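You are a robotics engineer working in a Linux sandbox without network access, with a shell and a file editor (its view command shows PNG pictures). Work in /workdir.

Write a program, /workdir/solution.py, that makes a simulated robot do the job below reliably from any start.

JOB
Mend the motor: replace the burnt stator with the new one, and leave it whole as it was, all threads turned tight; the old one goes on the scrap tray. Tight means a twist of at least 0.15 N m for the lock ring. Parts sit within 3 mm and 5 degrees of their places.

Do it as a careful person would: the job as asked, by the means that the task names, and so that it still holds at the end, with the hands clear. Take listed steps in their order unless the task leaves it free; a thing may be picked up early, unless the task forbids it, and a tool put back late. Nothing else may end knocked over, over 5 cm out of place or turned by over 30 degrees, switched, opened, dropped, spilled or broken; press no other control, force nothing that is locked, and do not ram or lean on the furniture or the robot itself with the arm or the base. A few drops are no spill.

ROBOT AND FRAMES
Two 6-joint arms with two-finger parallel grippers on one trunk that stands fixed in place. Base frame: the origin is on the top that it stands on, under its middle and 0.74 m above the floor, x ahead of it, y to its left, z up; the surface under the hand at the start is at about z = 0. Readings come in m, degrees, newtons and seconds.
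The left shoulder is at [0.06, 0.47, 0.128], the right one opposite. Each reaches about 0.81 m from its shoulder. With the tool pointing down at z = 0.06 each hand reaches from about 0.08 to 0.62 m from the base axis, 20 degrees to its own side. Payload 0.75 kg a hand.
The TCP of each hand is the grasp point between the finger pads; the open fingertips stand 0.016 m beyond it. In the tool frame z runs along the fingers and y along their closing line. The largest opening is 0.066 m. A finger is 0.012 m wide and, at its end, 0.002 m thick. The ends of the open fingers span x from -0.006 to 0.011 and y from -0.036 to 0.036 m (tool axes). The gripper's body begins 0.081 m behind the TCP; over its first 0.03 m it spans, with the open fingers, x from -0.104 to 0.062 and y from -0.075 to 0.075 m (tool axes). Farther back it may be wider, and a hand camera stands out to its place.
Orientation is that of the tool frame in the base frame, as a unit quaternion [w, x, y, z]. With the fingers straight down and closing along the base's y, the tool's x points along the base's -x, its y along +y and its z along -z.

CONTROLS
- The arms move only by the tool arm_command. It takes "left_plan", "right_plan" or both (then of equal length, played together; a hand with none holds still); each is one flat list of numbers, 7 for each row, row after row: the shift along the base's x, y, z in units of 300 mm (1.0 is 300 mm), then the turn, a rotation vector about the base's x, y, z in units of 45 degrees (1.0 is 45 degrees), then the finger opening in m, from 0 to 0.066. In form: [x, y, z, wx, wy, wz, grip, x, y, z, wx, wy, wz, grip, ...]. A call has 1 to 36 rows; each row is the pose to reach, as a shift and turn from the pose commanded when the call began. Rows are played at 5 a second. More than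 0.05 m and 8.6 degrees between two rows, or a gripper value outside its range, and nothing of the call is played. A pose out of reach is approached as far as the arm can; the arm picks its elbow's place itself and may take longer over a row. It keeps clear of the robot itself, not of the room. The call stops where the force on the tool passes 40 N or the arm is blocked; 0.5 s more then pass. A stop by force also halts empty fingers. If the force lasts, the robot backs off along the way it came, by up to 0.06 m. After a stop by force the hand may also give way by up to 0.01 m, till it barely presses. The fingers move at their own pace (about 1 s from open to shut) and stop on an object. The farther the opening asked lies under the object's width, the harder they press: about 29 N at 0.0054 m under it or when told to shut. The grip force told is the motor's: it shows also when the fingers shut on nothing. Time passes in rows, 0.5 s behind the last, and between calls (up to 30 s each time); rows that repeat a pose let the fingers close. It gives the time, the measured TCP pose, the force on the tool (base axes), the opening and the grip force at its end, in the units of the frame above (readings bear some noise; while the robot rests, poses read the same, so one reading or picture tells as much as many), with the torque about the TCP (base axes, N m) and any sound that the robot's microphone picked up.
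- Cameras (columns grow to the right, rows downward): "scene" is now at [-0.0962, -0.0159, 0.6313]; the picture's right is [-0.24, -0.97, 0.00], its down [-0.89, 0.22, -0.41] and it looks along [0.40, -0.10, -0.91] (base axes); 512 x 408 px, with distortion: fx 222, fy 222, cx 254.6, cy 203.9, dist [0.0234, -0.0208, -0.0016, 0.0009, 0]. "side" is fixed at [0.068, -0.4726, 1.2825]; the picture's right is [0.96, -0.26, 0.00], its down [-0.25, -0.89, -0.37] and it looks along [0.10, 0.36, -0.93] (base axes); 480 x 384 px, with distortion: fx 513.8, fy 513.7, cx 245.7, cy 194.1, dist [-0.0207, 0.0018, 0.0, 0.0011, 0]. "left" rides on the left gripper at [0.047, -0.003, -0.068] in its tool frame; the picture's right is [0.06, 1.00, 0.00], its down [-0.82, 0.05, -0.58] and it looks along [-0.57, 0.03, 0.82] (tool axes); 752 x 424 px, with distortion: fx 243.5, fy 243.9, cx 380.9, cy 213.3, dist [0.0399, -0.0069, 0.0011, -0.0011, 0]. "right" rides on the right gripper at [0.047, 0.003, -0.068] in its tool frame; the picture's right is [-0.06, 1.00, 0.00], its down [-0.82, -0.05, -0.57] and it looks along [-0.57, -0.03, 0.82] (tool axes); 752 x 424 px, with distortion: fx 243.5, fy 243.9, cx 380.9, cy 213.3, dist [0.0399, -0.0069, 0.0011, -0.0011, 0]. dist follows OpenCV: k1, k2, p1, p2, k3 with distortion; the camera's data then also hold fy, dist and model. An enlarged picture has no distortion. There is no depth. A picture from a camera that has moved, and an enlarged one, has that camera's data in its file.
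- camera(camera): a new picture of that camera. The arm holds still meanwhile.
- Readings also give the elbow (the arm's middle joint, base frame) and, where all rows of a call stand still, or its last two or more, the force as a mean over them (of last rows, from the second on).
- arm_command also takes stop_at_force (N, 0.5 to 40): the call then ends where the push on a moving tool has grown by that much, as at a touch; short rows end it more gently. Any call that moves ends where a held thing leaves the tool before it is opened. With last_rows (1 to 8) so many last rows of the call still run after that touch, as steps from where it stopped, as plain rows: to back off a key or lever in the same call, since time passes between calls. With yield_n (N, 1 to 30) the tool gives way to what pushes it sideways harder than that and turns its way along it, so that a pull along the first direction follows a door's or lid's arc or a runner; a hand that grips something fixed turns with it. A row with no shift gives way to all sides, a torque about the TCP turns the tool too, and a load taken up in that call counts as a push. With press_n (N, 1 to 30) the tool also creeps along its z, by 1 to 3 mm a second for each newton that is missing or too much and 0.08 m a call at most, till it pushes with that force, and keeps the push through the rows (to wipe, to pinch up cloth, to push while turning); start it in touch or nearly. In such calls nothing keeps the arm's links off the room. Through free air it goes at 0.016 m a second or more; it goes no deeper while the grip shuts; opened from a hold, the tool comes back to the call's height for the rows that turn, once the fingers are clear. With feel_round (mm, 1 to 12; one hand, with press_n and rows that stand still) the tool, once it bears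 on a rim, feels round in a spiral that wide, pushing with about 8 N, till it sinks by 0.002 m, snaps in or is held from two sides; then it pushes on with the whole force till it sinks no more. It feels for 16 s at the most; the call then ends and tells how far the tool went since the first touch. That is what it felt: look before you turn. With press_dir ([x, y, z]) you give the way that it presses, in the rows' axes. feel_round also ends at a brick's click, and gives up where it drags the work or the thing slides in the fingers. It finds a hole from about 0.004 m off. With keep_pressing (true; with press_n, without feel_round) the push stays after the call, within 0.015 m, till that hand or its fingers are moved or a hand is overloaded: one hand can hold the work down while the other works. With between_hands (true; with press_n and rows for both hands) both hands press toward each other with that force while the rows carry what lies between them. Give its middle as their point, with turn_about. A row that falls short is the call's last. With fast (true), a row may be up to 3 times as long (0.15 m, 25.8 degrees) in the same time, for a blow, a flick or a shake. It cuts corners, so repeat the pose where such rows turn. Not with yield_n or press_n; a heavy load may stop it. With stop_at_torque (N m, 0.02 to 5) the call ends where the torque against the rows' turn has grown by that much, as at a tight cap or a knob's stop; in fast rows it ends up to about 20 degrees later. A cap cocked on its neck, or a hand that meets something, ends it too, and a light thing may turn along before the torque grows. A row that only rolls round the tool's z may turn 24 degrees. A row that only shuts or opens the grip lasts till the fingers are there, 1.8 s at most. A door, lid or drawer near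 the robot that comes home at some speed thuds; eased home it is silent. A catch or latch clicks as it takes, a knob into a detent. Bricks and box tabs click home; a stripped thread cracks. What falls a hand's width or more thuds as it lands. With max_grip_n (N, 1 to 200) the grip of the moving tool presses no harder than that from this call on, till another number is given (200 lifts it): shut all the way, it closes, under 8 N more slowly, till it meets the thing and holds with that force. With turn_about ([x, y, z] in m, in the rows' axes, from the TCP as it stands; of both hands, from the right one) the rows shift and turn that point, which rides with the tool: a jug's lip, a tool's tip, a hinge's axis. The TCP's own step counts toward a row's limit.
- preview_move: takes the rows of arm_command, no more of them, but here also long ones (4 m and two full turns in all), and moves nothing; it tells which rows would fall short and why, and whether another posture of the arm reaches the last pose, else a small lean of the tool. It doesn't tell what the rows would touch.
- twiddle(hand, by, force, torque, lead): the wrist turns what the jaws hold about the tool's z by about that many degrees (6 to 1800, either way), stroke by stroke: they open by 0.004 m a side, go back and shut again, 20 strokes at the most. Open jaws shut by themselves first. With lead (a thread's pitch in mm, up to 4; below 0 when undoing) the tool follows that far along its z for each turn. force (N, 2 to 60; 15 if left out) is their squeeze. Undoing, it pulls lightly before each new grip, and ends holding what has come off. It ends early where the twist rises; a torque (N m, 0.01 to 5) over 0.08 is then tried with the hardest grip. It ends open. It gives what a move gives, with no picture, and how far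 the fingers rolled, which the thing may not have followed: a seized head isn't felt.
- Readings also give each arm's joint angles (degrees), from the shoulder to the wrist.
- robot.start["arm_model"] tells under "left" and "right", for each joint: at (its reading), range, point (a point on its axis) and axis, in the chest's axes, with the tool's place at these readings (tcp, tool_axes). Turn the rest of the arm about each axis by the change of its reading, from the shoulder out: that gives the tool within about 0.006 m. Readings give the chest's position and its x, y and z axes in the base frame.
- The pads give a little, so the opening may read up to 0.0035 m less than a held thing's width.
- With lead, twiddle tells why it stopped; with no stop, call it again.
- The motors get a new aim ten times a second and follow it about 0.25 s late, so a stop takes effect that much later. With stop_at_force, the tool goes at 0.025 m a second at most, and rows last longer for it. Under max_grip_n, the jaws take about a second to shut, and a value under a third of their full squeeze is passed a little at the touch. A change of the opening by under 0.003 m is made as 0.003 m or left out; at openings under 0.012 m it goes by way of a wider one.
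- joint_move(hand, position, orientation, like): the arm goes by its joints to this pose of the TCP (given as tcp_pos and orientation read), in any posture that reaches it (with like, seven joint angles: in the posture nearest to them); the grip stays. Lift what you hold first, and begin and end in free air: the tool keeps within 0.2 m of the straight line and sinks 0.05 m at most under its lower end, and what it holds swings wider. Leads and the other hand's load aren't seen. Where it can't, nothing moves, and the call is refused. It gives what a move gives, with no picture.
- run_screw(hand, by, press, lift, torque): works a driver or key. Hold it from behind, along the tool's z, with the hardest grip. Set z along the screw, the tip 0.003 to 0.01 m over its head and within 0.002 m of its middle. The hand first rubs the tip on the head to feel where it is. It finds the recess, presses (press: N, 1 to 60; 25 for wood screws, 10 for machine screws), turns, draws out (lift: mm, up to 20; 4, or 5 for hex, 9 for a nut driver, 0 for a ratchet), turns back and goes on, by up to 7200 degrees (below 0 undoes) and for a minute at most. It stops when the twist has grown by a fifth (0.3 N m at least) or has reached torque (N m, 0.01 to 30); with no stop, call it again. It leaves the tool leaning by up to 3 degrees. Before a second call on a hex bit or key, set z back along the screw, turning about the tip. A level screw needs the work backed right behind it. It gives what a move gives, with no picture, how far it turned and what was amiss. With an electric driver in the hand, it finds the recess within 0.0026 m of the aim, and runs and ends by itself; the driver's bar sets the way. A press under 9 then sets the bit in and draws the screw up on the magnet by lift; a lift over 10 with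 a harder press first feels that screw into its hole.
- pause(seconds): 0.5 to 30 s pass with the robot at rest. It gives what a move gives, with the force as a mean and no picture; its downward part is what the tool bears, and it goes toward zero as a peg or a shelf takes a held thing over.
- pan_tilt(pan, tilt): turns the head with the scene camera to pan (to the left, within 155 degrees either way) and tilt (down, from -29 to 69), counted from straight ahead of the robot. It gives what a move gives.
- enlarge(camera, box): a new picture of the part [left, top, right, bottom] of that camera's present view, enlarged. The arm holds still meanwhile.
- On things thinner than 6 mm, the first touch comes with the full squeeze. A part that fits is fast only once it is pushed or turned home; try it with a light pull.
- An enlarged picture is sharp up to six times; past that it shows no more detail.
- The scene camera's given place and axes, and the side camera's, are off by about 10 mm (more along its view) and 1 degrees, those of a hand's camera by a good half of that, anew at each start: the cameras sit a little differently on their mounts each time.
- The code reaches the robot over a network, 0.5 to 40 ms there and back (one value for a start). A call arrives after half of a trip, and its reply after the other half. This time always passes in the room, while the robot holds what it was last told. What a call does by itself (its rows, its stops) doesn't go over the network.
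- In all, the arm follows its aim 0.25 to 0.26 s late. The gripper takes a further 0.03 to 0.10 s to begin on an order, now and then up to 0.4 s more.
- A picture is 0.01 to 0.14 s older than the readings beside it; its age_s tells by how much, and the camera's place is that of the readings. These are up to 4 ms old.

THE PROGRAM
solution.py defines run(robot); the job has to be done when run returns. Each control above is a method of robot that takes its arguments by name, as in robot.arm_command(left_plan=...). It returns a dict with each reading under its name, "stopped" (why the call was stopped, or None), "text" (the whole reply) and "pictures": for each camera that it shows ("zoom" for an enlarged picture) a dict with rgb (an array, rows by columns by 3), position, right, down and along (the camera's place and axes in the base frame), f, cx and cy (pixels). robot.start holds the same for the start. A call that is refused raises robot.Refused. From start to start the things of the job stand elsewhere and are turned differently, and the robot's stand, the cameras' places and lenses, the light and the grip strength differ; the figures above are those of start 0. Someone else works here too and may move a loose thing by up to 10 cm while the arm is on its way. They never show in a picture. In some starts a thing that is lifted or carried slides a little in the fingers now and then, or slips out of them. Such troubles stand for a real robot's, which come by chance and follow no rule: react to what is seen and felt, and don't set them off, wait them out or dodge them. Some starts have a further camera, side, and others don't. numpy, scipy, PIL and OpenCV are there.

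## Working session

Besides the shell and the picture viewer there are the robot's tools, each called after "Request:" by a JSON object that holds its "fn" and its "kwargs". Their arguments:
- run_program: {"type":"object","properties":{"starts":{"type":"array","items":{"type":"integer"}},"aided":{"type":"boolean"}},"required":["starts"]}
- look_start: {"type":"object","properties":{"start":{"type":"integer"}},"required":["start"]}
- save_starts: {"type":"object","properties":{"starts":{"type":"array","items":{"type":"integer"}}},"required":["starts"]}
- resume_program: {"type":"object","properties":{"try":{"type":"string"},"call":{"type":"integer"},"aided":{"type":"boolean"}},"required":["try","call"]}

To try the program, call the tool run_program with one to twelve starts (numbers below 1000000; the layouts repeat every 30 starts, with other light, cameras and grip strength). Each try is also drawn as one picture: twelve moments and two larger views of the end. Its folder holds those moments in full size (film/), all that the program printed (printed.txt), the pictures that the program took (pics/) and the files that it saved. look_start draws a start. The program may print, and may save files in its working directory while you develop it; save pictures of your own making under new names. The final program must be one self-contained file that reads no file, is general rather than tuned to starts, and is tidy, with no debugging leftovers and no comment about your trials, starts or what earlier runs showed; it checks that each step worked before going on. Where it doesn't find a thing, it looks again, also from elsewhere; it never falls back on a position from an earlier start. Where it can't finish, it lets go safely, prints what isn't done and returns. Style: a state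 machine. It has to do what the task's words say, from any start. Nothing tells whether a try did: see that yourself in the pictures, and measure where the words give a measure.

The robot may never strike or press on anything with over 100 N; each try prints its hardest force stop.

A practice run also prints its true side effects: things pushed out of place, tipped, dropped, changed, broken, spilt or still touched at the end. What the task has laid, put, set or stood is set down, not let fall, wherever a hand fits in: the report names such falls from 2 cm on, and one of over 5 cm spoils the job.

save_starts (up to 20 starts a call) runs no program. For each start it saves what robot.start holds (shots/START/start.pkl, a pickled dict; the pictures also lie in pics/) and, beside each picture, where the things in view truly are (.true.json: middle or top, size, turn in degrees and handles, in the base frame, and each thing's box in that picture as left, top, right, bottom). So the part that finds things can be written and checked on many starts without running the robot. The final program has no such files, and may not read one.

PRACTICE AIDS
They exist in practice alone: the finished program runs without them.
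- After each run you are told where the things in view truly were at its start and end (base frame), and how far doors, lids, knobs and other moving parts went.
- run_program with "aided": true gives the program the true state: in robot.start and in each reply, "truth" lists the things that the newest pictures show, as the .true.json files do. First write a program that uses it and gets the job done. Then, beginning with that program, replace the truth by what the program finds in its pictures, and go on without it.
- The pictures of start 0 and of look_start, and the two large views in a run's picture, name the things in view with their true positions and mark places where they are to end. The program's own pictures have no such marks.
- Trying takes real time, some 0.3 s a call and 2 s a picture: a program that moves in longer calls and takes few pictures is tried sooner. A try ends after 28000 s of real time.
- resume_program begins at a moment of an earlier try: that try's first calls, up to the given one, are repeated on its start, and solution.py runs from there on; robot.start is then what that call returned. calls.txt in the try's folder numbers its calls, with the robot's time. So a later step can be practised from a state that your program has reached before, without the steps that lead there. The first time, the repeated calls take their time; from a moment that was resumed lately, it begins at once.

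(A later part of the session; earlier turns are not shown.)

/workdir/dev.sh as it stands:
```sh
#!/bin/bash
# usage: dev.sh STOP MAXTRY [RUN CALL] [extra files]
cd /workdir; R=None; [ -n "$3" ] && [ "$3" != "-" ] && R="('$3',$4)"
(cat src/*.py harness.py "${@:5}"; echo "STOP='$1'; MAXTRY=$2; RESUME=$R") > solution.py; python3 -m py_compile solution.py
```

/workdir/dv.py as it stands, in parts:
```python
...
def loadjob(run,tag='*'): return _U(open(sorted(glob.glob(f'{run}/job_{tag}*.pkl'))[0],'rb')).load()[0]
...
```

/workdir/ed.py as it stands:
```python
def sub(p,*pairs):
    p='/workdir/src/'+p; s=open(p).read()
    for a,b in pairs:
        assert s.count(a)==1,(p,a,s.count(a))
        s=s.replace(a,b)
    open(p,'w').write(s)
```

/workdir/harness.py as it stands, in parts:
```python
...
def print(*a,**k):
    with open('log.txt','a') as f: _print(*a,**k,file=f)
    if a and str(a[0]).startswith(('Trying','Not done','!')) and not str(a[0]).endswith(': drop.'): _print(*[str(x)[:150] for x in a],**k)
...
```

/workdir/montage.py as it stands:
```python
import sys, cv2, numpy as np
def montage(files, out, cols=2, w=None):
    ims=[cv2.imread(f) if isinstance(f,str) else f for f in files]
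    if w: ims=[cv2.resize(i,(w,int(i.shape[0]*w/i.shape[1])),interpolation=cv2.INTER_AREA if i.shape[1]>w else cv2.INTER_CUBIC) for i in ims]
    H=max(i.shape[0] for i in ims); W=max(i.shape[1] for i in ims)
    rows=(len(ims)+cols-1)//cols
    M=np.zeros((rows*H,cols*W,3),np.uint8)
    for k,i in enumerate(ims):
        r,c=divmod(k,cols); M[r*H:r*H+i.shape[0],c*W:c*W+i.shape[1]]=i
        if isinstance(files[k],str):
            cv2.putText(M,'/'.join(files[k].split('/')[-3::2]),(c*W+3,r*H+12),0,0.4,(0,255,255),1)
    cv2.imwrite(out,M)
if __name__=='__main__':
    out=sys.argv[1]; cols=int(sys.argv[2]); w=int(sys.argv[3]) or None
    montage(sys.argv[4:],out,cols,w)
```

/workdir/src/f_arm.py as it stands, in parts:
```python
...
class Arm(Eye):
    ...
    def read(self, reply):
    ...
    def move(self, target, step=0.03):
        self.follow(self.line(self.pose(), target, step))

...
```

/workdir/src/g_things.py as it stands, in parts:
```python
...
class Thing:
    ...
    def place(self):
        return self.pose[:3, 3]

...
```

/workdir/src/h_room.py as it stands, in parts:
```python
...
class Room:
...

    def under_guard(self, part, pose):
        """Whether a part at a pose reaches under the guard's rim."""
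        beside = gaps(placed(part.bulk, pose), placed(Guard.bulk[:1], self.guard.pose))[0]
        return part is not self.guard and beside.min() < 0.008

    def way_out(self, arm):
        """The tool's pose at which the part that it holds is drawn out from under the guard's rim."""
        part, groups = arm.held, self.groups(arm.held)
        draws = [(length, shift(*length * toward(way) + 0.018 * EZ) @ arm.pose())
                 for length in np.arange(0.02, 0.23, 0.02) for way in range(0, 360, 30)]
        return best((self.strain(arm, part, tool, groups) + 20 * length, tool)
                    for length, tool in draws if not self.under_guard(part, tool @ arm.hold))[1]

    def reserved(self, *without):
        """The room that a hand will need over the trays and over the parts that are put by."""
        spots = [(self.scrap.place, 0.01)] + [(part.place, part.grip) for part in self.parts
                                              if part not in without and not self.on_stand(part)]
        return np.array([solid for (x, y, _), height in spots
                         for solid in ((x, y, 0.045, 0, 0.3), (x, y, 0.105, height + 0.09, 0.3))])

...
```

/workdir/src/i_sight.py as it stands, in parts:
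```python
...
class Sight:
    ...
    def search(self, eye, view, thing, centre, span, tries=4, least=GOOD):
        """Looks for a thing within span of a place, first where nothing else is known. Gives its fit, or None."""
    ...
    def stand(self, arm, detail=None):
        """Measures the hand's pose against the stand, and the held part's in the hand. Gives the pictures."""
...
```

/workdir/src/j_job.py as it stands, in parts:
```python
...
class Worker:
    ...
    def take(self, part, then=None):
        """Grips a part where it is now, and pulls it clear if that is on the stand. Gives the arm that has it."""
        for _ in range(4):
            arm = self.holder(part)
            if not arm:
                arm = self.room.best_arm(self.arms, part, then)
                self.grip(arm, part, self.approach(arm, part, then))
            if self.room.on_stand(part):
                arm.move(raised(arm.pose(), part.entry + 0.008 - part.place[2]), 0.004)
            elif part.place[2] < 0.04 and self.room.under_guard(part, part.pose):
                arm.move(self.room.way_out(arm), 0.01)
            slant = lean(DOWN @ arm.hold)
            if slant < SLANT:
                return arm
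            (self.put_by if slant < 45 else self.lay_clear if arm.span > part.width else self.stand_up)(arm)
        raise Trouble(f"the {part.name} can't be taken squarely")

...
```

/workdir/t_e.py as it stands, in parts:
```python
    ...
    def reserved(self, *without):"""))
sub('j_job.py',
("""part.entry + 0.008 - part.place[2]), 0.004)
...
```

```bash
cd /workdir && cut -c1-220 runs/053_start66/log.txt | grep -v "hold:\|stand:" | head -50
```

```text
== ROTOR_ON call 765 t=None real 0s cpu 1s
  [769] fly: miss [ 0.5 -2.9 -1.1] r tip=[ 291.8 -403.6   94.5] roll=-95 lean=[-0.2 -8.1] F=[0.2 1.  3.5] w=0.066
  [771] search: right True 0.69/90 shown 0.87 rotor [ 287.7 -466.8   -0.3] yaw 23.4 moved [ -4.7 -60.4   0.8]
  [775] fly: miss [ 1.8  0.1 -0.6] r tip=[ 285.9 -466.9   97.8] roll=56 lean=[ 0.2 35.1] F=[ 0.5 -1.1  2.3] w=0.066
  [777] search: right True 1.00/6 shown 1.00 rotor [ 287.8 -464.2   -0.7] yaw 17.4 moved [ 0.1  2.6 -0.4]
      [779] stopped in row 4 (right hand): the force on the tool passed its limit at 56 N (the readings are from after the stop); the commanded pose is now the measured one None
Trying to push the rotor on: the right arm was stopped: stopped in row 4 (right hand): the force on the tool passed its limit at 56 N (the readings are from after the stop); the commanded pose is now the measured one.
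== RECOVER call 779 t=1050.8 real 36s cpu 5s
== ROTOR_ON call 783 t=1056.5 real 42s cpu 5s
  [787] fly: miss [ 0.6  2.  -1.2] r tip=[ 287.2 -466.3   98. ] roll=74 lean=[ 0.  35.4] F=[0.9 0.  6.8] w=0.066
  [789] search: right True 0.99/6 shown 1.00 rotor [ 287.2 -463.8   -0.8] yaw 16.1 moved [-0.7  0.4 -0.1]
      [791] stopped in row 4 (right hand): the force on the tool passed its limit at 48 N (the readings are from after the stop); the commanded pose is now the measured one None
Trying to push the rotor on: the right arm was stopped: stopped in row 4 (right hand): the force on the tool passed its limit at 48 N (the readings are from after the stop); the commanded pose is now the measured one.
!== RECOVER call 791 t=1064.4 real 54s cpu 5s
  believed thrust stand [209.6 -87.9   0. ] yaw -10.3
  believed scrap tray [ 292.  -297.7    0. ] yaw 10.7
  believed spares tray [354.5 230.    0. ] yaw 0.0
  believed leaflet [ 390. -140.    0.] yaw 0.0
  believed wire guard [ 400.8 -522.5   -1.2] yaw -53.2
  believed rotor [ 287.2 -463.8   -0.8] yaw 16.1
  believed lock ring [209.6 -87.9  77.2] yaw -41.0
  believed burnt stator [ 292.6 -296.8    5.2] yaw 15.2
  believed new stator [209.6 -87.9  62.4] yaw -10.1
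```

```bash
cd /workdir && cat > t_x.py <<'E'
from dv import *
for run in sorted(glob.glob('runs/04[4-7]_start*')):
    try: job=loadjob(run,'*SCRAP_STATOR')
    except Exception as e: continue
    r=job.room
    d=lambda p:np.hypot(*(p.place-r.guard.place)[:2])
    print(run[5:],'stand',r.stand.place[:2].round(2),'guard',r.guard.place[:2].round(2),'rotor',r.rotor.place[:2].round(2),'ring',r.ring.place[:2].round(2),'d rotor %.2f ring %.2f new %.2f scrap %.2f'%(d(r.rotor),d(r.ring),d(r.new),d(r.scrap)))
E
python3 t_x.py; grep -h "search: \(left\|right\) True" runs/04[0-7]_start*/log.txt | python3 -c "
import sys,re
for l in sys.stdin:
    m=re.search(r'shown \S+ (.*?) \[(.*?)\].*moved \[(.*?)\]',l)
    if m:
        v=[float(x) for x in m.group(3).split()]
        if (v[0]**2+v[1]**2)**.5>35: print(m.group(1),m.group(2),v)
"
```

```text
044_start15 stand [ 0.24 -0.05] guard [ 0.48 -0.49] rotor [ 0.17 -0.23] ring [ 0.34 -0.19] d rotor 0.41 ring 0.34 new 0.73 scrap 0.26
044_start17 stand [ 0.28 -0.04] guard [ 0.13 -0.22] rotor [ 0.47 -0.56] ring [ 0.32 -0.46] d rotor 0.48 ring 0.31 new 0.49 scrap 0.32
044_start18 stand [0.27 0.05] guard [0.13 0.21] rotor [0.41 0.54] ring [0.57 0.58] d rotor 0.44 ring 0.57 new 0.25 scrap 0.51
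045_start10 stand [0.24 0.03] guard [0.46 0.43] rotor [0.14 0.18] ring [0.28 0.56] d rotor 0.41 ring 0.21 new 0.26 scrap 0.68
045_start18 stand [0.27 0.05] guard [0.12 0.21] rotor [0.41 0.55] ring [0.32 0.48] d rotor 0.44 ring 0.33 new 0.25 scrap 0.52
045_start33 stand [0.19 0.  ] guard [ 0.41 -0.37] rotor [0.3  0.48] ring [0.44 0.49] d rotor 0.86 ring 0.86 new 0.64 scrap 0.26
045_start36 stand [ 0.2  -0.09] guard [ 0.4  -0.52] rotor [ 0.13 -0.22] ring [ 0.3 -0.2] d rotor 0.41 ring 0.33 new 0.75 scrap 0.27
045_start9 stand [ 0.21 -0.07] guard [ 0.48 -0.54] rotor [ 0.3  -0.43] ring [ 0.13 -0.22] d rotor 0.21 ring 0.47 new 0.78 scrap 0.33
046_start30 stand [0.22 0.01] guard [ 0.52 -0.44] rotor [0.4  0.51] ring [0.31 0.41] d rotor 0.96 ring 0.88 new 0.72 scrap 0.25
046_start32 stand [0.25 0.07] guard [0.5  0.52] rotor [0.15 0.23] ring [0.3  0.43] d rotor 0.45 ring 0.22 new 0.25 scrap 0.76
046_start34 stand [0.2 0. ] guard [0.46 0.44] rotor [ 0.46 -0.45] ring [0.15 0.23] d rotor 0.89 ring 0.38 new 0.27 scrap 0.73
046_start35 stand [ 0.19 -0.05] guard [ 0.43 -0.49] rotor [ 0.2 -0.2] ring [ 0.32 -0.26] d rotor 0.36 ring 0.25 new 0.76 scrap 0.26
046_start37 stand [0.2  0.02] guard [0.45 0.45] rotor [0.13 0.24] ring [0.37 0.05] d rotor 0.37 ring 0.41 new 0.26 scrap 0.68
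046_start38 stand [ 0.23 -0.02] guard [ 0.13 -0.22] rotor [ 0.43 -0.55] ring [ 0.36 -0.2 ] d rotor 0.45 ring 0.23 new 0.49 scrap 0.26
046_start41 stand [ 0.3  -0.01] guard [ 0.46 -0.45] rotor [0.44 0.51] ring [ 0.18 -0.15] d rotor 0.96 ring 0.40 new 0.72 scrap 0.27
046_start42 stand [0.19 0.06] guard [0.46 0.53] rotor [0.29 0.39] ring [0.12 0.24] d rotor 0.22 ring 0.44 new 0.34 scrap 0.76
046_start43 stand [ 0.3  -0.06] guard [ 0.51 -0.47] rotor [ 0.16 -0.21] ring [ 0.29 -0.53] d rotor 0.44 ring 0.23 new 0.67 scrap 0.28
046_start46 stand [0.22 0.03] guard [0.44 0.45] rotor [ 0.36 -0.45] ring [0.14 0.22] d rotor 0.91 ring 0.38 new 0.26 scrap 0.74
046_start47 stand [ 0.28 -0.03] guard [ 0.21 -0.23] rotor [ 0.45 -0.55] ring [ 0.32 -0.45] d rotor 0.40 ring 0.25 new 0.48 scrap 0.25
046_start49 stand [ 0.24 -0.09] guard [ 0.46 -0.53] rotor [ 0.18 -0.26] ring [ 0.29 -0.22] d rotor 0.39 ring 0.36 new 0.76 scrap 0.25
047_start41 stand [0.26 0.01] guard [0.5  0.47] rotor [0.14 0.22] ring [0.29 0.39] d rotor 0.44 ring 0.23 new 0.26 scrap 0.76
047_start60 stand [0.22 0.02] guard [0.48 0.47] rotor [ 0.48 -0.47] ring [0.16 0.21] d rotor 0.94 ring 0.41 new 0.26 scrap 0.76
047_start61 stand [ 0.26 -0.02] guard [ 0.5  -0.44] rotor [0.46 0.47] ring [ 0.17 -0.19] d rotor 0.91 ring 0.42 new 0.69 scrap 0.27
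047_start63 stand [0.2  0.01] guard [ 0.41 -0.37] rotor [0.37 0.54] ring [0.3  0.45] d rotor 0.91 ring 0.83 new 0.64 scrap 0.26
047_start69 stand [ 0.2  -0.07] guard [ 0.4 -0.5] rotor [ 0.14 -0.23] ring [ 0.29 -0.19] d rotor 0.38 ring 0.34 new 0.73 scrap 0.27
047_start70 stand [0.28 0.03] guard [0.5  0.45] rotor [0.15 0.23] ring [0.39 0.18] d rotor 0.41 ring 0.29 new 0.26 scrap 0.69
047_start74 stand [0.27 0.07] guard [0.52 0.52] rotor [0.15 0.23] ring [0.3  0.46] d rotor 0.47 ring 0.23 new 0.25 scrap 0.76
047_start75 stand [ 0.23 -0.05] guard [ 0.48 -0.49] rotor [ 0.31 -0.24] ring [ 0.14 -0.24] d rotor 0.30 ring 0.43 new 0.74 scrap 0.27
047_start76 stand [0.21 0.  ] guard [ 0.42 -0.45] rotor [0.38 0.47] ring [0.31 0.39] d rotor 0.92 ring 0.84 new 0.70 scrap 0.30
047_start78 stand [0.25 0.05] guard [0.52 0.49] rotor [0.15 0.2 ] ring [0.29 0.52] d rotor 0.47 ring 0.23 new 0.26 scrap 0.75
047_start79 stand [ 0.21 -0.07] guard [ 0.44 -0.51] rotor [ 0.12 -0.24] ring [ 0.29 -0.22] d rotor 0.42 ring 0.33 new 0.76 scrap 0.25
rotor 190.1 -78.2  22.6 [-26.1, -102.1, 22.6]
wire guard 227.3 236.3  -4.  [-49.3, 6.6, -4.0]
new stator 297.9  83.7  12.9 [28.7, 33.0, 12.9]
rotor 402.1 463.3   7.8 [7.2, 36.3, 7.8]
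lock ring 225.3 160.9  -0.2 [34.1, 159.0, -0.2]
burnt stator  249.  -221.9    3.  [44.3, -131.4, 3.0]
wire guard 225.8 155.5  11.  [34.7, -51.0, 11.0]
lock ring 383.2  90.3  -6.  [115.2, 22.9, -6.0]
lock ring 382.7  89.5  -5.1 [114.7, 22.0, -5.1]
wire guard  180.  -164.4    9.6 [-34.3, -94.5, 9.6]
new stator 214.  204.4  25.3 [40.3, 56.1, 25.3]
thrust stand 302.2 -10.3   0.  [31.9, -24.4, 0.0]
scrap tray  295.2 -272.7    0.  [32.2, -14.7, 0.0]
new stator 368.1 247.4   6.4 [35.7, -18.4, 3.4]
wire guard 459.6 523.    1.6 [45.3, 3.2, 1.6]
lock ring  367.5 -225.3   -0.2 [131.0, -139.5, -82.4]
rotor  109.5 -196.6   23.  [-76.1, -59.2, 23.0]
rotor 367.8 -50.9  27.  [81.2, -107.5, -48.0]
rotor  238.8 -221.7   -0.6 [-72.9, 22.4, -4.2]
```

```bash
cd /workdir && python3 - <<'E'
import re
s=open('src/h_room.py').read()
a=s.index('    def under_guard'); b=s.index('    def reserved(')
open('src/h_room.py','w').write(s[:a]+s[b:])
from ed import sub
sub('j_job.py',("""            elif part.place[2] < 0.04 and self.room.under_guard(part, part.pose):
                arm.move(self.room.way_out(arm), 0.01)
""",""))
E
mkdir -p old/v7 && cp src/*.py old/v7/; ./dev.sh END 7 - -
```

```text
(no output)
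```

Request:
{"fn": "run_program", "kwargs": {"starts": [62,64,65,67,68,71,72,73,77,96,99,104], "aided": true}}

```text
start 62: the program ran to its end; ended at 862 s after 700 calls; force stops 1, the hardest at 44 N; side effects: none; picture: runs/054_start62/film.png
truly, at the start (base frame, m): thrust stand middle [0.26, 0.059, 0.043], turned -76.0 degrees; new stator middle [0.365, 0.297, 0.012], turned -54.0 degrees; lock ring middle [0.26, 0.059, 0.08], turned -76.0 degrees; propeller rotor middle [0.26, 0.059, 0.087], turned -76.0 degrees; wire guard middle [0.26, 0.059, 0.085], turned -76.0 degrees; burnt stator middle [0.26, 0.059, 0.069], turned -76.0 degrees; scrap tray top [0.313, -0.227, 0.004], turned -74.0 degrees; spares tray middle [0.365, 0.297, 0.007], turned -54.0 degrees; scrap tray middle [0.313, -0.227, 0.014], turned -74.0 degrees; motor leaflet middle [0.566, -0.033, 0.133], turned -96.0 degrees
truly, at the end (base frame, m): thrust stand middle [0.26, 0.06, 0.043], turned -76.0 degrees; new stator middle [0.26, 0.059, 0.069], turned -16.0 degrees; lock ring middle [0.26, 0.06, 0.08], turned 72.0 degrees; propeller rotor middle [0.26, 0.06, 0.087], turned -75.0 degrees; wire guard middle [0.26, 0.06, 0.085], turned -76.0 degrees; burnt stator middle [0.309, -0.218, 0.012], turned -105.0 degrees; scrap tray top [0.313, -0.227, 0.004], turned -74.0 degrees; spares tray middle [0.365, 0.297, 0.007], turned -54.0 degrees; scrap tray middle [0.313, -0.227, 0.014], turned -74.0 degrees
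Trying to put the lock ring on: the left arm was stopped: stopped in row 2 (left hand): the force on the tool passed its limit at 44 N (the readings a
Trying to push the rotor on: the rotor has slipped off the stand's axis.
Trying to push the guard on: the wire guard isn't seen where it was expected.
!== END call 700 t=862.0 real 1359s cpu 76s

start 64: the program ran to its end; ended at 780 s after 612 calls; force stops 0; side effects: none; picture: runs/054_start64/film.png
truly, at the start (base frame, m): thrust stand middle [0.197, -0.001, 0.043], turned -83.0 degrees; new stator middle [0.301, 0.214, 0.012], turned -96.0 degrees; propeller rotor middle [0.197, -0.001, 0.087], turned -83.0 degrees; wire guard middle [0.197, -0.001, 0.085], turned -83.0 degrees; scrap tray top [0.275, -0.26, 0.004], turned -110.0 degrees; scrap tray middle [0.275, -0.26, 0.014], turned -110.0 degrees; spares tray middle [0.301, 0.214, 0.007], turned -96.0 degrees; motor leaflet middle [0.528, 0.026, 0.133], turned -79.0 degrees
truly, at the end (base frame, m): thrust stand middle [0.197, -0.001, 0.043], turned -83.0 degrees; new stator middle [0.197, -0.001, 0.069], turned -82.0 degrees; lock ring middle [0.197, -0.001, 0.08], turned -133.0 degrees; propeller rotor middle [0.197, -0.001, 0.087], turned -83.0 degrees; wire guard middle [0.197, -0.001, 0.085], turned -83.0 degrees; burnt stator middle [0.276, -0.261, 0.012], turned -105.0 degrees; scrap tray top [0.275, -0.26, 0.004], turned -110.0 degrees; scrap tray middle [0.275, -0.26, 0.014], turned -110.0 degrees; spares tray middle [0.301, 0.214, 0.007], turned -96.0 degrees
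!== END call 612 t=780.2 real 1175s cpu 58s

start 65: the program ran to its end; ended at 740 s after 592 calls; force stops 0; side effects: none; picture: runs/054_start65/film.png
truly, at the start (base frame, m): thrust stand middle [0.194, -0.05, 0.043], turned -103.0 degrees; new stator middle [0.226, 0.239, 0.012], turned -58.0 degrees; propeller rotor middle [0.194, -0.05, 0.087], turned -103.0 degrees; wire guard middle [0.194, -0.05, 0.085], turned -103.0 degrees; scrap tray top [0.217, -0.336, 0.004], turned -71.0 degrees; motor leaflet middle [0.465, -0.041, 0.133], turned -82.0 degrees; spares tray middle [0.226, 0.239, 0.007], turned -58.0 degrees; scrap tray middle [0.217, -0.336, 0.014], turned -71.0 degrees
truly, at the end (base frame, m): thrust stand middle [0.194, -0.05, 0.043], turned -103.0 degrees; new stator middle [0.195, -0.05, 0.069], turned -74.0 degrees; lock ring middle [0.194, -0.05, 0.08], turned 164.0 degrees; propeller rotor middle [0.194, -0.05, 0.087], turned -104.0 degrees; wire guard middle [0.194, -0.05, 0.085], turned -103.0 degrees; burnt stator middle [0.219, -0.336, 0.012], turned -61.0 degrees; scrap tray top [0.217, -0.336, 0.004], turned -71.0 degrees; scrap tray middle [0.217, -0.336, 0.014], turned -71.0 degrees; spares tray middle [0.226, 0.239, 0.007], turned -58.0 degrees
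!== END call 592 t=740.4 real 1188s cpu 56s

start 67: the program ran to its end; ended at 720 s after 585 calls; force stops 0; side effects: none; picture: runs/054_start67/film.png
truly, at the start (base frame, m): thrust stand middle [0.192, 0.038, 0.043], turned -82.0 degrees; new stator middle [0.284, 0.249, 0.012], turned -75.0 degrees; propeller rotor middle [0.192, 0.038, 0.087], turned -82.0 degrees; wire guard middle [0.192, 0.038, 0.085], turned -82.0 degrees; scrap tray top [0.317, -0.202, 0.004], turned -107.0 degrees; scrap tray middle [0.317, -0.202, 0.014], turned -107.0 degrees; motor leaflet middle [0.53, 0.089, 0.133], turned -87.0 degrees; spares tray middle [0.284, 0.249, 0.007], turned -75.0 degrees
truly, at the end (base frame, m): thrust stand middle [0.192, 0.038, 0.043], turned -82.0 degrees; new stator middle [0.192, 0.038, 0.069], turned -82.0 degrees; lock ring middle [0.192, 0.038, 0.08], turned -105.0 degrees; propeller rotor middle [0.192, 0.038, 0.087], turned -82.0 degrees; wire guard middle [0.192, 0.038, 0.085], turned -82.0 degrees; burnt stator middle [0.318, -0.201, 0.012], turned -166.0 degrees; scrap tray top [0.317, -0.202, 0.004], turned -107.0 degrees; scrap tray middle [0.317, -0.202, 0.014], turned -107.0 degrees; spares tray middle [0.284, 0.249, 0.007], turned -75.0 degrees
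!== END call 585 t=719.5 real 1156s cpu 54s

start 68: the program ran to its end; ended at 739 s after 596 calls; force stops 0; side effects: none; picture: runs/054_start68/film.png
truly, at the start (base frame, m): thrust stand middle [0.243, -0.026, 0.043], turned -114.0 degrees; new stator middle [0.295, 0.237, 0.012], turned -72.0 degrees; lock ring middle [0.243, -0.026, 0.08], turned -114.0 degrees; propeller rotor middle [0.243, -0.026, 0.087], turned -114.0 degrees; wire guard middle [0.243, -0.026, 0.085], turned -114.0 degrees; burnt stator middle [0.243, -0.026, 0.069], turned -114.0 degrees; scrap tray top [0.367, -0.334, 0.004], turned -83.0 degrees; motor leaflet middle [0.539, 0.035, 0.133], turned -83.0 degrees; spares tray middle [0.295, 0.237, 0.007], turned -72.0 degrees; scrap tray middle [0.367, -0.334, 0.014], turned -83.0 degrees
truly, at the end (base frame, m): thrust stand middle [0.243, -0.026, 0.043], turned -114.0 degrees; new stator middle [0.243, -0.026, 0.069], turned -114.0 degrees; lock ring middle [0.243, -0.026, 0.08], turned -142.0 degrees; propeller rotor middle [0.243, -0.026, 0.087], turned -114.0 degrees; wire guard middle [0.243, -0.026, 0.085], turned -114.0 degrees; burnt stator middle [0.369, -0.333, 0.012], turned -135.0 degrees; scrap tray top [0.367, -0.334, 0.004], turned -83.0 degrees; scrap tray middle [0.367, -0.334, 0.014], turned -83.0 degrees; spares tray middle [0.295, 0.237, 0.007], turned -72.0 degrees
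!== END call 596 t=739.2 real 1206s cpu 57s

start 71: the program ran to its end; ended at 2181 s after 934 calls; force stops 0; side effects: none; picture: runs/054_start71/film.png
truly, at the start (base frame, m): thrust stand middle [0.285, -0.005, 0.043], turned -140.0 degrees; new stator middle [0.352, 0.252, 0.012], turned -65.0 degrees; lock ring middle [0.285, -0.005, 0.08], turned -140.0 degrees; propeller rotor middle [0.285, -0.005, 0.087], turned -140.0 degrees; wire guard middle [0.285, -0.005, 0.085], turned -140.0 degrees; burnt stator middle [0.285, -0.005, 0.069], turned -140.0 degrees; scrap tray top [0.278, -0.267, 0.004], turned -51.0 degrees; spares tray middle [0.352, 0.252, 0.007], turned -65.0 degrees; scrap tray middle [0.278, -0.267, 0.014], turned -51.0 degrees; motor leaflet middle [0.554, -0.074, 0.133], turned -89.0 degrees
truly, at the end (base frame, m): thrust stand middle [0.285, -0.005, 0.043], turned -140.0 degrees; new stator middle [0.285, -0.006, 0.069], turned -19.0 degrees; lock ring middle [0.285, -0.005, 0.08], turned -167.0 degrees; propeller rotor middle [0.285, -0.005, 0.087], turned -143.0 degrees; wire guard middle [0.451, -0.612, 0.073], turned 114.0 degrees; burnt stator middle [0.283, -0.272, 0.012], turned -165.0 degrees; scrap tray top [0.278, -0.267, 0.004], turned -51.0 degrees; spares tray middle [0.352, 0.252, 0.007], turned -65.0 degrees; scrap tray middle [0.278, -0.267, 0.014], turned -51.0 degrees
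Trying to push the guard on: the wire guard has slipped off the stand's axis.
Trying to push the guard on: the thrust stand isn't seen where it was expected.
Trying to push the guard on: the thrust stand isn't seen where it was expected.
Trying to push the guard on: the wire guard isn't seen where it was expected.
Trying to get back to a safe pose: the wire guard isn't seen anywhere.
Trying to push the guard on: the wire guard isn't seen where it was expected.
Not done: push the guard on; take the hands away.
!== END call 934 t=2181.1 real 3757s cpu 1239s

start 72: the program ran to its end; ended at 759 s after 611 calls; force stops 0; side effects: none; picture: runs/054_start72/film.png
truly, at the start (base frame, m): thrust stand middle [0.196, 0.067, 0.043], turned -110.0 degrees; new stator middle [0.247, 0.282, 0.012], turned -76.0 degrees; lock ring middle [0.196, 0.067, 0.08], turned -110.0 degrees; propeller rotor middle [0.196, 0.067, 0.087], turned -110.0 degrees; wire guard middle [0.196, 0.067, 0.085], turned -110.0 degrees; scrap tray top [0.212, -0.177, 0.004], turned -86.0 degrees; motor leaflet middle [0.466, 0.085, 0.133], turned -91.0 degrees; spares tray middle [0.247, 0.282, 0.007], turned -76.0 degrees; scrap tray middle [0.212, -0.177, 0.014], turned -86.0 degrees
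truly, at the end (base frame, m): thrust stand middle [0.196, 0.067, 0.043], turned -110.0 degrees; new stator middle [0.196, 0.067, 0.069], turned -19.0 degrees; lock ring middle [0.196, 0.067, 0.08], turned 10.0 degrees; propeller rotor middle [0.196, 0.067, 0.087], turned -109.0 degrees; wire guard middle [0.196, 0.067, 0.085], turned -110.0 degrees; burnt stator middle [0.211, -0.176, 0.012], turned -135.0 degrees; scrap tray top [0.212, -0.177, 0.004], turned -86.0 degrees; spares tray middle [0.247, 0.282, 0.007], turned -76.0 degrees; scrap tray middle [0.212, -0.177, 0.014], turned -86.0 degrees; motor leaflet middle [0.466, 0.085, 0.133], turned -91.0 degrees
Trying to pull the rotor off: the left arm was stopped: stopped in row 7 (left hand): the held thing left the tool; the commanded pose is now the meas
Trying to push the rotor on: the left arm was stopped: left hand out of reach, approached as far as the arm can.
Trying to get back to a safe pose: the left arm was stopped: left hand out of reach, approached as far as the arm can.
!== END call 611 t=758.9 real 1231s cpu 58s

start 73: the program ran to its end; ended at 845 s after 685 calls; force stops 0; side effects: none; picture: runs/054_start73/film.png
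truly, at the start (base frame, m): thrust stand middle [0.306, -0.054, 0.043], turned -102.0 degrees; new stator middle [0.343, 0.178, 0.012], turned -109.0 degrees; lock ring middle [0.306, -0.054, 0.08], turned -102.0 degrees; propeller rotor middle [0.306, -0.054, 0.087], turned -102.0 degrees; wire guard middle [0.306, -0.054, 0.085], turned -102.0 degrees; scrap tray top [0.288, -0.309, 0.004], turned -73.0 degrees; spares tray middle [0.343, 0.178, 0.007], turned -109.0 degrees; scrap tray middle [0.288, -0.309, 0.014], turned -73.0 degrees; motor leaflet middle [0.558, -0.03, 0.133], turned -87.0 degrees
truly, at the end (base frame, m): thrust stand middle [0.306, -0.054, 0.043], turned -102.0 degrees; new stator middle [0.307, -0.055, 0.069], turned -136.0 degrees; lock ring middle [0.306, -0.054, 0.08], turned 50.0 degrees; propeller rotor middle [0.306, -0.054, 0.087], turned -102.0 degrees; wire guard middle [0.306, -0.054, 0.085], turned -102.0 degrees; burnt stator middle [0.291, -0.313, 0.012], turned -135.0 degrees; scrap tray top [0.288, -0.309, 0.004], turned -73.0 degrees; scrap tray middle [0.288, -0.309, 0.014], turned -73.0 degrees; spares tray middle [0.343, 0.178, 0.007], turned -109.0 degrees
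Trying to pull the rotor off: the right arm was stopped: stopped in row 8 (right hand): the held thing left the tool; the commanded pose is now the me
Trying to turn the lock ring tight: the lock ring isn't between the fingers, which shut to 29 mm.
!== END call 685 t=845.4 real 1263s cpu 62s

start 77: the program ran to its end; ended at 718 s after 589 calls; force stops 0; side effects: none; picture: runs/054_start77/film.png
truly, at the start (base frame, m): thrust stand middle [0.29, -0.036, 0.043], turned -142.0 degrees; new stator middle [0.33, 0.23, 0.012], turned -110.0 degrees; lock ring middle [0.29, -0.036, 0.08], turned -142.0 degrees; propeller rotor middle [0.29, -0.036, 0.087], turned -142.0 degrees; wire guard middle [0.29, -0.036, 0.085], turned -142.0 degrees; burnt stator middle [0.29, -0.036, 0.069], turned -142.0 degrees; scrap tray top [0.443, -0.311, 0.004], turned -106.0 degrees; spares tray middle [0.33, 0.23, 0.007], turned -110.0 degrees; motor leaflet middle [0.564, 0.057, 0.133], turned -89.0 degrees; scrap tray middle [0.443, -0.311, 0.014], turned -106.0 degrees
truly, at the end (base frame, m): thrust stand middle [0.29, -0.036, 0.043], turned -142.0 degrees; new stator middle [0.29, -0.036, 0.069], turned -82.0 degrees; lock ring middle [0.29, -0.036, 0.08], turned 156.0 degrees; propeller rotor middle [0.29, -0.036, 0.087], turned -143.0 degrees; wire guard middle [0.29, -0.036, 0.085], turned -142.0 degrees; burnt stator middle [0.447, -0.315, 0.012], turned 165.0 degrees; scrap tray top [0.443, -0.311, 0.004], turned -106.0 degrees; scrap tray middle [0.443, -0.311, 0.014], turned -106.0 degrees; spares tray middle [0.33, 0.23, 0.007], turned -110.0 degrees
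!== END call 589 t=718.0 real 1176s cpu 56s

start 96: the program ran to its end; ended at 874 s after 675 calls; force stops 0; side effects: none; picture: runs/054_start96/film.png
truly, at the start (base frame, m): thrust stand middle [0.204, -0.094, 0.043], turned -100.0 degrees; new stator middle [0.347, 0.223, 0.012], turned -73.0 degrees; propeller rotor middle [0.204, -0.094, 0.087], turned -100.0 degrees; wire guard middle [0.204, -0.094, 0.085], turned -100.0 degrees; scrap tray top [0.262, -0.297, 0.004], turned -84.0 degrees; motor leaflet middle [0.476, -0.152, 0.133], turned -92.0 degrees; scrap tray middle [0.262, -0.297, 0.014], turned -84.0 degrees; spares tray middle [0.347, 0.223, 0.007], turned -73.0 degrees
truly, at the end (base frame, m): thrust stand middle [0.204, -0.094, 0.043], turned -100.0 degrees; new stator middle [0.204, -0.095, 0.069], turned -130.0 degrees; lock ring middle [0.204, -0.094, 0.08], turned -169.0 degrees; propeller rotor middle [0.204, -0.094, 0.087], turned -100.0 degrees; wire guard middle [0.204, -0.094, 0.085], turned -100.0 degrees; burnt stator middle [0.263, -0.298, 0.012], turned -75.0 degrees; scrap tray top [0.262, -0.297, 0.004], turned -84.0 degrees; scrap tray middle [0.262, -0.297, 0.014], turned -84.0 degrees; spares tray middle [0.347, 0.223, 0.007], turned -73.0 degrees; motor leaflet middle [0.476, -0.152, 0.133], turned -92.0 degrees
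Trying to push the rotor on: the rotor isn't seen where it was expected.
Trying to push the rotor on: the rotor isn't seen where it was expected.
!== END call 675 t=874.1 real 1281s cpu 63s

start 99: the program ran to its end; ended at 720 s after 581 calls; force stops 0; side effects: none; picture: runs/054_start99/film.png
truly, at the start (base frame, m): thrust stand middle [0.221, -0.063, 0.043], turned -103.0 degrees; new stator middle [0.255, 0.213, 0.012], turned -96.0 degrees; lock ring middle [0.221, -0.063, 0.08], turned -103.0 degrees; propeller rotor middle [0.221, -0.063, 0.087], turned -103.0 degrees; wire guard middle [0.221, -0.063, 0.085], turned -103.0 degrees; burnt stator middle [0.221, -0.063, 0.069], turned -103.0 degrees; scrap tray top [0.25, -0.29, 0.004], turned -124.0 degrees; motor leaflet middle [0.484, -0.07, 0.133], turned -87.0 degrees; scrap tray middle [0.25, -0.29, 0.014], turned -124.0 degrees; spares tray middle [0.255, 0.213, 0.007], turned -96.0 degrees
truly, at the end (base frame, m): thrust stand middle [0.221, -0.063, 0.043], turned -103.0 degrees; new stator middle [0.221, -0.063, 0.069], turned -103.0 degrees; lock ring middle [0.221, -0.063, 0.08], turned -131.0 degrees; propeller rotor middle [0.221, -0.063, 0.087], turned -104.0 degrees; wire guard middle [0.221, -0.063, 0.085], turned -103.0 degrees; burnt stator middle [0.254, -0.29, 0.012], turned -76.0 degrees; scrap tray top [0.25, -0.29, 0.004], turned -124.0 degrees; scrap tray middle [0.25, -0.29, 0.014], turned -124.0 degrees; spares tray middle [0.255, 0.213, 0.007], turned -96.0 degrees; motor leaflet middle [0.484, -0.07, 0.133], turned -87.0 degrees
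!== END call 581 t=719.8 real 1128s cpu 54s

start 104: the program ran to its end; ended at 834 s after 687 calls; force stops 0; side effects: none; picture: runs/054_start104/film.png
truly, at the start (base frame, m): thrust stand middle [0.263, 0.073, 0.043], turned -122.0 degrees; new stator middle [0.337, 0.332, 0.012], turned -109.0 degrees; lock ring middle [0.263, 0.073, 0.08], turned -122.0 degrees; propeller rotor middle [0.263, 0.073, 0.087], turned -122.0 degrees; wire guard middle [0.263, 0.073, 0.085], turned -122.0 degrees; burnt stator middle [0.263, 0.073, 0.069], turned -122.0 degrees; scrap tray top [0.38, -0.225, 0.004], turned -102.0 degrees; spares tray middle [0.337, 0.332, 0.007], turned -109.0 degrees; motor leaflet middle [0.542, 0.094, 0.133], turned -95.0 degrees; scrap tray middle [0.38, -0.225, 0.014], turned -102.0 degrees
truly, at the end (base frame, m): thrust stand middle [0.263, 0.074, 0.043], turned -122.0 degrees; new stator middle [0.264, 0.073, 0.069], turned -123.0 degrees; lock ring middle [0.263, 0.074, 0.08], turned 21.0 degrees; propeller rotor middle [0.263, 0.074, 0.087], turned -124.0 degrees; wire guard middle [0.263, 0.074, 0.085], turned -122.0 degrees; burnt stator middle [0.381, -0.226, 0.012], turned -165.0 degrees; scrap tray top [0.381, -0.225, 0.004], turned -102.0 degrees; spares tray middle [0.337, 0.332, 0.007], turned -109.0 degrees; scrap tray middle [0.381, -0.225, 0.014], turned -102.0 degrees
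Trying to put the lock ring on: the lock ring isn't seen where it was expected.
Trying to push the guard on: the wire guard has slipped off the stand's axis.
!== END call 687 t=833.5 real 1318s cpu 59s
```

```bash
cd /workdir; for s in 71 104; do echo "#### $s"; sed -n '/== GUARD_ON/,$p' runs/054_start$s/log.txt | cut -c1-520 | head -42; done
```

```text
#### 71
== GUARD_ON call 554 t=677.7 real 1098s cpu 55s
  [557] fly: miss [ -0.9   0.1 -11.7] l tip=[370.6 469.9 261.7] roll=-0 lean=[-0.5 -0.8] F=[ 5.3 -0.4  3. ] w=0.0316
  [559] fly: miss [-0.5 -1.2  1.1] r tip=[ 444. -447.  175.] roll=-0 lean=[  0.2 -19.9] F=[3.7 1.8 2.7] w=0.0658
  [560] search: right True 0.85/33 shown 0.64 wire guard [ 438.3 -445.2   -1.9] yaw -42.7 moved [-5.2  3.1 -0. ]
  [564] locate: True 0.76/34 shown 0.60 wire guard [ 438.9 -444.1   -1.8] yaw -42.0 moved [0.7 1.1 0.1]
  [571] grip: 45 tilt 20 w 0.024 hold [-0.3  0.   0.3] r tip=[ 438.6 -444.1  126.4] roll=-1 lean=[ -0.5 -20.3] F=[ 2.7  0.1 -0.3] w=0.0232 part=[ 438.9 -444.1   -1.8] lean 0.0 yaw -42.0
  [574] fly: miss [-7.5 -1.2  4.9] r tip=[288.9   1.8 260.3] roll=24 lean=[  0.5 -20.4] F=[-5.5 -8.5 -6.4] w=0.0232 part=[286.6   2.5 132.1] lean 1.0 yaw 39.7
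  [575] hold: 0.29 [ 3.  -1.5  4.7] [0.9 0.9 0.6] r tip=[288.9   1.8 260.3] roll=24 lean=[  0.5 -20.4] F=[-5.5 -8.5 -6.4] w=0.0232 part=[288.    1.2 126.7] lean 0.9 yaw 38.8
  [576] hold: 0.81 [-0.6 -0.3  0.9] [ 0.1 -0.2 -0.1] r tip=[288.9   1.8 260.3] roll=24 lean=[  0.5 -20.4] F=[-5.5 -8.5 -6.4] w=0.0232 part=[288.3   2.1 126.1] lean 0.7 yaw 38.8
  [576] stand: 1.00/11 corr [-0.1  0.6  1. ] [ 0.2 -0.1  0.3] thrust stand [281.4   1.   -0. ] yaw 40.0
  [579] hold: 0.42 [3.3 0.2 5.9] [ 0.4 -0.1  1.4] r tip=[279.1  -5.3 169.5] roll=25 lean=[  0.2 -21.3] F=[2.4 5.2 0.2] w=0.0232 part=[279.1  -3.9  28.7] lean 0.3 yaw 38.5
  [580] hold: 0.80 [-1.3  0.1  0.8] [ 0.3 -0.1  0.8] r tip=[279.1  -5.3 169.5] roll=25 lean=[  0.2 -21.3] F=[2.4 5.2 0.2] w=0.0232 part=[279.1  -2.5  28.4] lean 0.4 yaw 37.7
  [580] stand: 0.90/11 corr [-2.  -1.6 -0.9] [ 0.3 -0.5 -0.3] thrust stand [281.4   1.   -0. ] yaw 40.0
  [585] hold: 0.82 [ 0.1  0.1 -0.1] [-0.1  0.  -0. ] r tip=[280.2  -2.8 171.2] roll=27 lean=[ -0.6 -21.7] F=[-3.3 -6.2 -3.8] w=0.0232 part=[282.1   1.3  30.1] lean 1.2 yaw 39.4
  [585] stand: 0.77/4 corr [ 0.2 -0.2  0. ] [ 0.1 -0.1 -0.1] thrust stand [281.4   1.   -0. ] yaw 40.0
  [596] enter: True (1.5,0.8,5.8)0 (-1.5,-1.0,3.4)-1 (0.7,-2.2,1.0)-0 (0.4,1.5,1.0)0 (-0.1,-0.1,0.4)-0 (0.6,-0.5,-1.1)1 (0.8,-0.3,-2.8)1 (-0.7,0.6,-2.6)-0 (0.9,-0.5,-2.9)0 (-0.2,-0.4,-3.9)1 (-0.0,0.5,-4.1)2
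      [621] heard: snap 'snap'
  [621] feel: True 17.6:1 15.8:1 13.6:2 13.4:2 13.3:6 13.1:8 12.9:10 12.9:11 12.9:12 13.0:13 12.8:14 12.9:16 13.0:17 13.0:17 12.5:19 12.3:18 12.1:19 11.7:18 10.6:21 9.9:22 9.3:22 8.3:27 8.0:26 6.9:26 4.8:22
Trying to push the guard on: the wire guard has slipped off the stand's axis.
== RECOVER call 622 t=749.7 real 1235s cpu 59s
      [624] heard: pop 'pop'
== GUARD_ON call 624 t=752.5 real 1241s cpu 59s
  [626] fly: miss [-2.  -1.7 -3.8] r tip=[283.3   0.8 281.9] roll=28 lean=[ -0.1 -21.1] F=[-5.7 -9.  -8.1] w=0.0232 part=[283.9   3.5 140.8] lean 0.4 yaw 39.9
  [627] hold: 0.39 [0. 0. 0.] [-0.  0. -0.] r tip=[283.3   0.8 281.9] roll=28 lean=[ -0.1 -21.1] F=[-5.7 -9.  -8.1] w=0.0232 part=[283.9   3.5 140.8] lean 0.4 yaw 39.9
  [628] hold: 0.36 [0. 0. 0.] [-0.  0. -0.] r tip=[283.3   0.8 281.9] roll=28 lean=[ -0.1 -21.1] F=[-5.7 -9.  -8.1] w=0.0232 part=[283.9   3.5 140.8] lean 0.4 yaw 39.9
  [628] stand: 0.97/18 corr [-2.4  1.   0.1] [-0.1 -0.1  0.6] thrust stand [281.4   1.   -0. ] yaw 40.0
  [631] hold: 0.35 [0. 0. 0.] [-0.  0. -0.] r tip=[279.7  -5.3 176.1] roll=27 lean=[  0.3 -20.5] F=[ 4.7  9.8 -1.4] w=0.0232 part=[279.3  -4.1  35. ] lean 0.3 yaw 39.5
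  [632] hold: 0.33 [0. 0. 0.] [-0.  0. -0.] r tip=[279.7  -5.3 176.1] roll=27 lean=[  0.3 -20.5] F=[ 4.7  9.8 -1.4] w=0.0232 part=[279.3  -4.1  35. ] lean 0.3 yaw 39.5
  [632] stand: 0.46/27 corr [1.8 3.5 1.5] [-0.  -0.4  0.2] thrust stand [281.4   1.   -0. ] yaw 40.0
  [636] hold: 0.40 [0. 0. 0.] [-0.  0. -0.] r tip=[281.5  -0.5 172.9] roll=28 lean=[  0.3 -20.7] F=[-0.3  0.5  0.9] w=0.0232 part=[281.2   1.2  31.8] lean 0.1 yaw 40.1
Trying to push the guard on: the thrust stand isn't seen where it was expected.
== RECOVER call 636 t=765.6 real 1267s cpu 63s
  [641] fly: miss [ 2.2  1.7 -4.4] r tip=[ 367.9 -471.6  254.4] roll=0 lean=[ -0.4 -21.2] F=[ 4.5  0.5 -0.5] w=0.0232 part=[ 370.8 -473.   113.4] lean 0.7 yaw -48.5
  [643] fly: miss [ 0.4  1.3 -2.1] l tip=[263.9  35.8 202.1] roll=0 lean=[ 0.2 -9.8] F=[-0.6  2.3 -3.7] w=0.0316
  [645] search: left True 0.86/33 shown 0.68 thrust stand [281.8   1.5   0. ] yaw 39.9 moved [0.4 0.6 0. ]
== GUARD_ON call 645 t=784.9 real 1294s cpu 66s
  [647] fly: miss [-0.2  1.4 -8. ] l tip=[369.9 468.7 258. ] roll=0 lean=[-0.  -0.5] F=[ 5.7 -0.4  2.2] w=0.0316
  [649] fly: miss [-3.  -3.5  6.3] r tip=[284.7   3.2 271.8] roll=28 lean=[  1.2 -20.6] F=[0.2 0.2 0.5] w=0.0229 part=[282.    4.6 130.7] lean 1.1 yaw 39.6
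  [650] hold: 0.37 [ 5.5 -0.3 -8.3] [-0.   4.1 -0.2] r tip=[284.7   3.2 271.8] roll=28 lean=[  1.2 -20.6] F=[0.2 0.2 0.5] w=0.0229 part=[282.3  -3.5 136.5] lean 4.4 yaw 39.8
  [651] hold: 0.27 [0. 0. 0.] [-0.  0.  0.] r tip=[284.7   3.2 271.8] roll=28 lean=[  1.2 -20.6] F=[0.2 0.2 0.5] w=0.0229 part=[282.3  -3.5 136.5] lean 4.4 yaw 39.8
  [651] stand: 0.75/18 corr [-5.1 -3.4 -2.2] [ 0.   0.1 -0.2] thrust stand [281.8   1.5   0. ] yaw 39.9
  [654] hold: 0.37 [0. 0. 0.] [-0.  0.  0.] r tip=[279.1  -6.8 169.2] roll=29 lean=[  0.  -24.8] F=[-0.7 -0.2 -1. ] w=0.0229 part=[279.8  -3.6  33.8] lean 0.2 yaw 40.2
#### 104
== GUARD_ON call 588 t=731.3 real 1169s cpu 54s
  [591] fly: miss [  2.2   0.6 -10.6] l tip=[124.  217.5 189.7] roll=-107 lean=[ -2.7 -22.8] F=[ 1.3 -5.1  1.7] w=0.0657
  [593] search: left True 0.88/33 shown 0.67 wire guard [126.4 215.9   0.5] yaw -120.1 moved [ 0.3 -2.2 -0.5]
  [597] locate: True 0.88/1 shown 0.69 wire guard [125.9 216.5   0.7] yaw -119.8 moved [-0.5  0.6  0.2]
  [599] grip: 315 tilt 20 w 0.024 hold [-0.1  0.1 -1.3] l tip=[125.5 216.5 127.4] roll=-105 lean=[  0.1 -20. ] F=[0.7 0.3 5.9] w=0.0232 part=[125.9 216.5   0.7] lean 0.0 yaw -119.8
  [601] fly: miss [-1.2  1.1  9.2] l tip=[271.6  62.7 254.5] roll=-17 lean=[  1.2 -17.4] F=[-2.6  5.2 -5.1] w=0.0232 part=[272.7  69.2 127.9] lean 2.8 yaw -32.4
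  [602] hold: 0.43 [ 0.1  1.5 -0. ] [-0.6 -0.8  0.4] l tip=[271.6  62.7 254.5] roll=-17 lean=[  1.2 -17.4] F=[-2.6  5.2 -5.1] w=0.0232 part=[274.1  69.6 127.9] lean 2.6 yaw -32.6
  [603] hold: 0.80 [ 0.1 -0.3 -0.2] [ 0.1  0.1 -0.2] l tip=[271.6  62.7 254.5] roll=-17 lean=[  1.2 -17.4] F=[-2.6  5.2 -5.1] w=0.0232 part=[273.8  69.7 128.1] lean 2.5 yaw -32.5
  [603] stand: 0.88/11 corr [ 0.3  2.3 -0.8] [-0.3  0.1 -0. ] thrust stand [270.5  64.1  -0. ] yaw -32.3
  [607] hold: 0.83 [-0.  -0.2 -0.1] [ 0.1  0.1 -0.1] l tip=[268.2  66.4 162.3] roll=-18 lean=[ -0.5 -19.5] F=[-0.3 -0.9  0.4] w=0.0232 part=[267.8  68.2  35.5] lean 0.1 yaw -32.4
  [607] stand: 0.87/4 corr [ 0.7 -2.4  0.2] [ 0.6  0.2 -0.2] thrust stand [270.5  64.1  -0. ] yaw -32.3
  [612] hold: 0.83 [-0.1 -0.1 -0.1] [ 0.  0. -0.] l tip=[271.2  60.1 157.4] roll=-17 lean=[ -0.8 -19.2] F=[ 0.  -0.5 -0.5] w=0.0232 part=[269.9  62.2  30.7] lean 0.4 yaw -32.0
  [612] stand: 0.85/4 corr [-0.6  0.4 -0.1] [-0.2 -0.   0. ] thrust stand [270.5  64.1  -0. ] yaw -32.3
  [628] enter: True (-0.3,-0.6,3.9)-0 (-0.1,-0.8,3.5)2 (0.4,1.5,2.5)-0 (1.0,-0.0,2.7)1 (0.5,0.6,-0.1)1 (0.5,0.6,-0.4)1 (-2.8,-0.8,-0.6)-1 (-0.1,1.1,-1.0)-0 (0.0,1.3,-1.1)-1 (-0.7,0.5,-1.1)-1 (-0.6,-0.4,-1.0)-0 (1.1,-2.3,-0.8)1 (0.5,0.1,-2.1)-1 (0.7,0.4,-3.0)-0 (0.7,0.2,-3.1)2 (-0.7,-0.8,-5.5)0
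  [646] feel: True 17.5:1 15.3:0 13.7:2 13.1:6 12.8:8 12.6:10 12.6:12 12.6:14 12.7:15 12.5:17 12.6:20 12.2:20 11.6:23 11.6:24 11.5:28 11.5:29 11.6:31 11.5:35
Trying to push the guard on: the wire guard has slipped off the stand's axis.
== RECOVER call 647 t=791.9 real 1268s cpu 57s
== GUARD_ON call 649 t=794.8 real 1273s cpu 57s
  [651] fly: miss [ 1.   3.2 -3.1] l tip=[269.9  58.8 266.8] roll=-18 lean=[ -0.6 -20. ] F=[-1.9  6.4 -5.7] w=0.0232 part=[269.4  59.5 140.1] lean 0.7 yaw -33.0
  [652] hold: 0.40 [ 7.6 -0.8 -4.3] [ 0.2  3.3 -0.4] l tip=[269.9  58.8 266.8] roll=-18 lean=[ -0.6 -20. ] F=[-1.9  6.4 -5.7] w=0.0232 part=[266.9  67.7 141.6] lean 2.7 yaw -32.7
  [653] hold: 0.79 [-0.1  0.3 -0.3] [-0.1 -0.1  0.1] l tip=[269.9  58.8 266.8] roll=-18 lean=[ -0.6 -20. ] F=[-1.9  6.4 -5.7] w=0.0232 part=[267.2  67.7 141.9] lean 2.6 yaw -32.8
  [653] stand: 0.87/11 corr [-1.1 -0.4  1.2] [ 0.1 -0.2  0.3] thrust stand [270.5  64.1  -0. ] yaw -32.3
  [657] hold: 0.80 [-0.1  0.  -0.1] [-0. -0. -0.] l tip=[268.6  64.  162.7] roll=-18 lean=[ -0.3 -22.8] F=[-0.1 -0.8  0.8] w=0.0232 part=[267.6  66.1  37.2] lean 0.5 yaw -32.6
  [657] stand: 0.89/4 corr [ 1.6  1.3 -1.2] [-0.4  0.2 -0.3] thrust stand [270.5  64.1  -0. ] yaw -32.3
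  [662] hold: 0.79 [-0.2 -0.2 -0.1] [ 0.1 -0.1 -0.1] l tip=[271.   62.4 156.3] roll=-19 lean=[ -0.5 -23. ] F=[-3.1  5.9 -4. ] w=0.0232 part=[269.7  64.   30.7] lean 0.7 yaw -32.6
  [662] stand: 0.92/4 corr [ 0.1 -0.1  0. ] [-0.1 -0.   0. ] thrust stand [270.5  64.1  -0. ] yaw -32.3
  [669] enter: True (1.2,-0.8,5.2)0 (-0.1,-0.1,3.3)0 (-0.4,0.2,0.9)1 (-0.5,-0.1,-1.1)0 (-0.3,-0.8,-2.4)1 (-0.3,-0.4,-3.8)-0 (-0.2,-0.5,-4.8)1
      [679] heard: snap 'snap'
  [679] feel: True 17.8:0 15.4:2 13.5:1 13.3:3 13.1:5 12.9:9 12.5:11 12.4:12 12.5:14 11.9:16
  [682] release: l tip=[271.3  61.6 137.6] roll=-18 lean=[ -0.1 -24.4] F=[ 1.9 -1.7 -4.6] w=0.0232 part=[271.5  60.5  12. ] lean 2.0 yaw -32.2
  [684] stand: 0.91/2 corr [-0.3 -0.3 -0.1] [ 0.2 -0.   0. ] thrust stand [270.5  64.1  -0. ] yaw -32.3
  [684] locate: True 0.87/1 shown 0.64 wire guard [270.5  64.1  12. ] yaw -32.1 moved [ 0.  0. -0.]
== WITHDRAW call 684 t=824.5 real 1312s cpu 58s
  [687] fly: miss [ 0.5  2.4 -5.4] l tip=[369.5 467.5 255.4] roll=-0 lean=[ 0.1 -0.5] F=[3.9 0.7 0.1] w=0.0381
!== END call 687 t=833.5 real 1318s cpu 59s
  believed thrust stand [270.5  64.1  -0. ] yaw -32.3
  believed scrap tray [ 379.3 -237.1   -0. ] yaw -12.2
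  believed spares tray [348.6 325.5  -0. ] yaw 0.0
  believed leaflet [460.  90.   0.] yaw -3.0
  believed wire guard [270.5  64.1  12. ] yaw -32.1
  believed rotor [270.5  64.1  60.5] yaw 55.1
  believed lock ring [270.5  64.1  77.3] yaw 123.8
```

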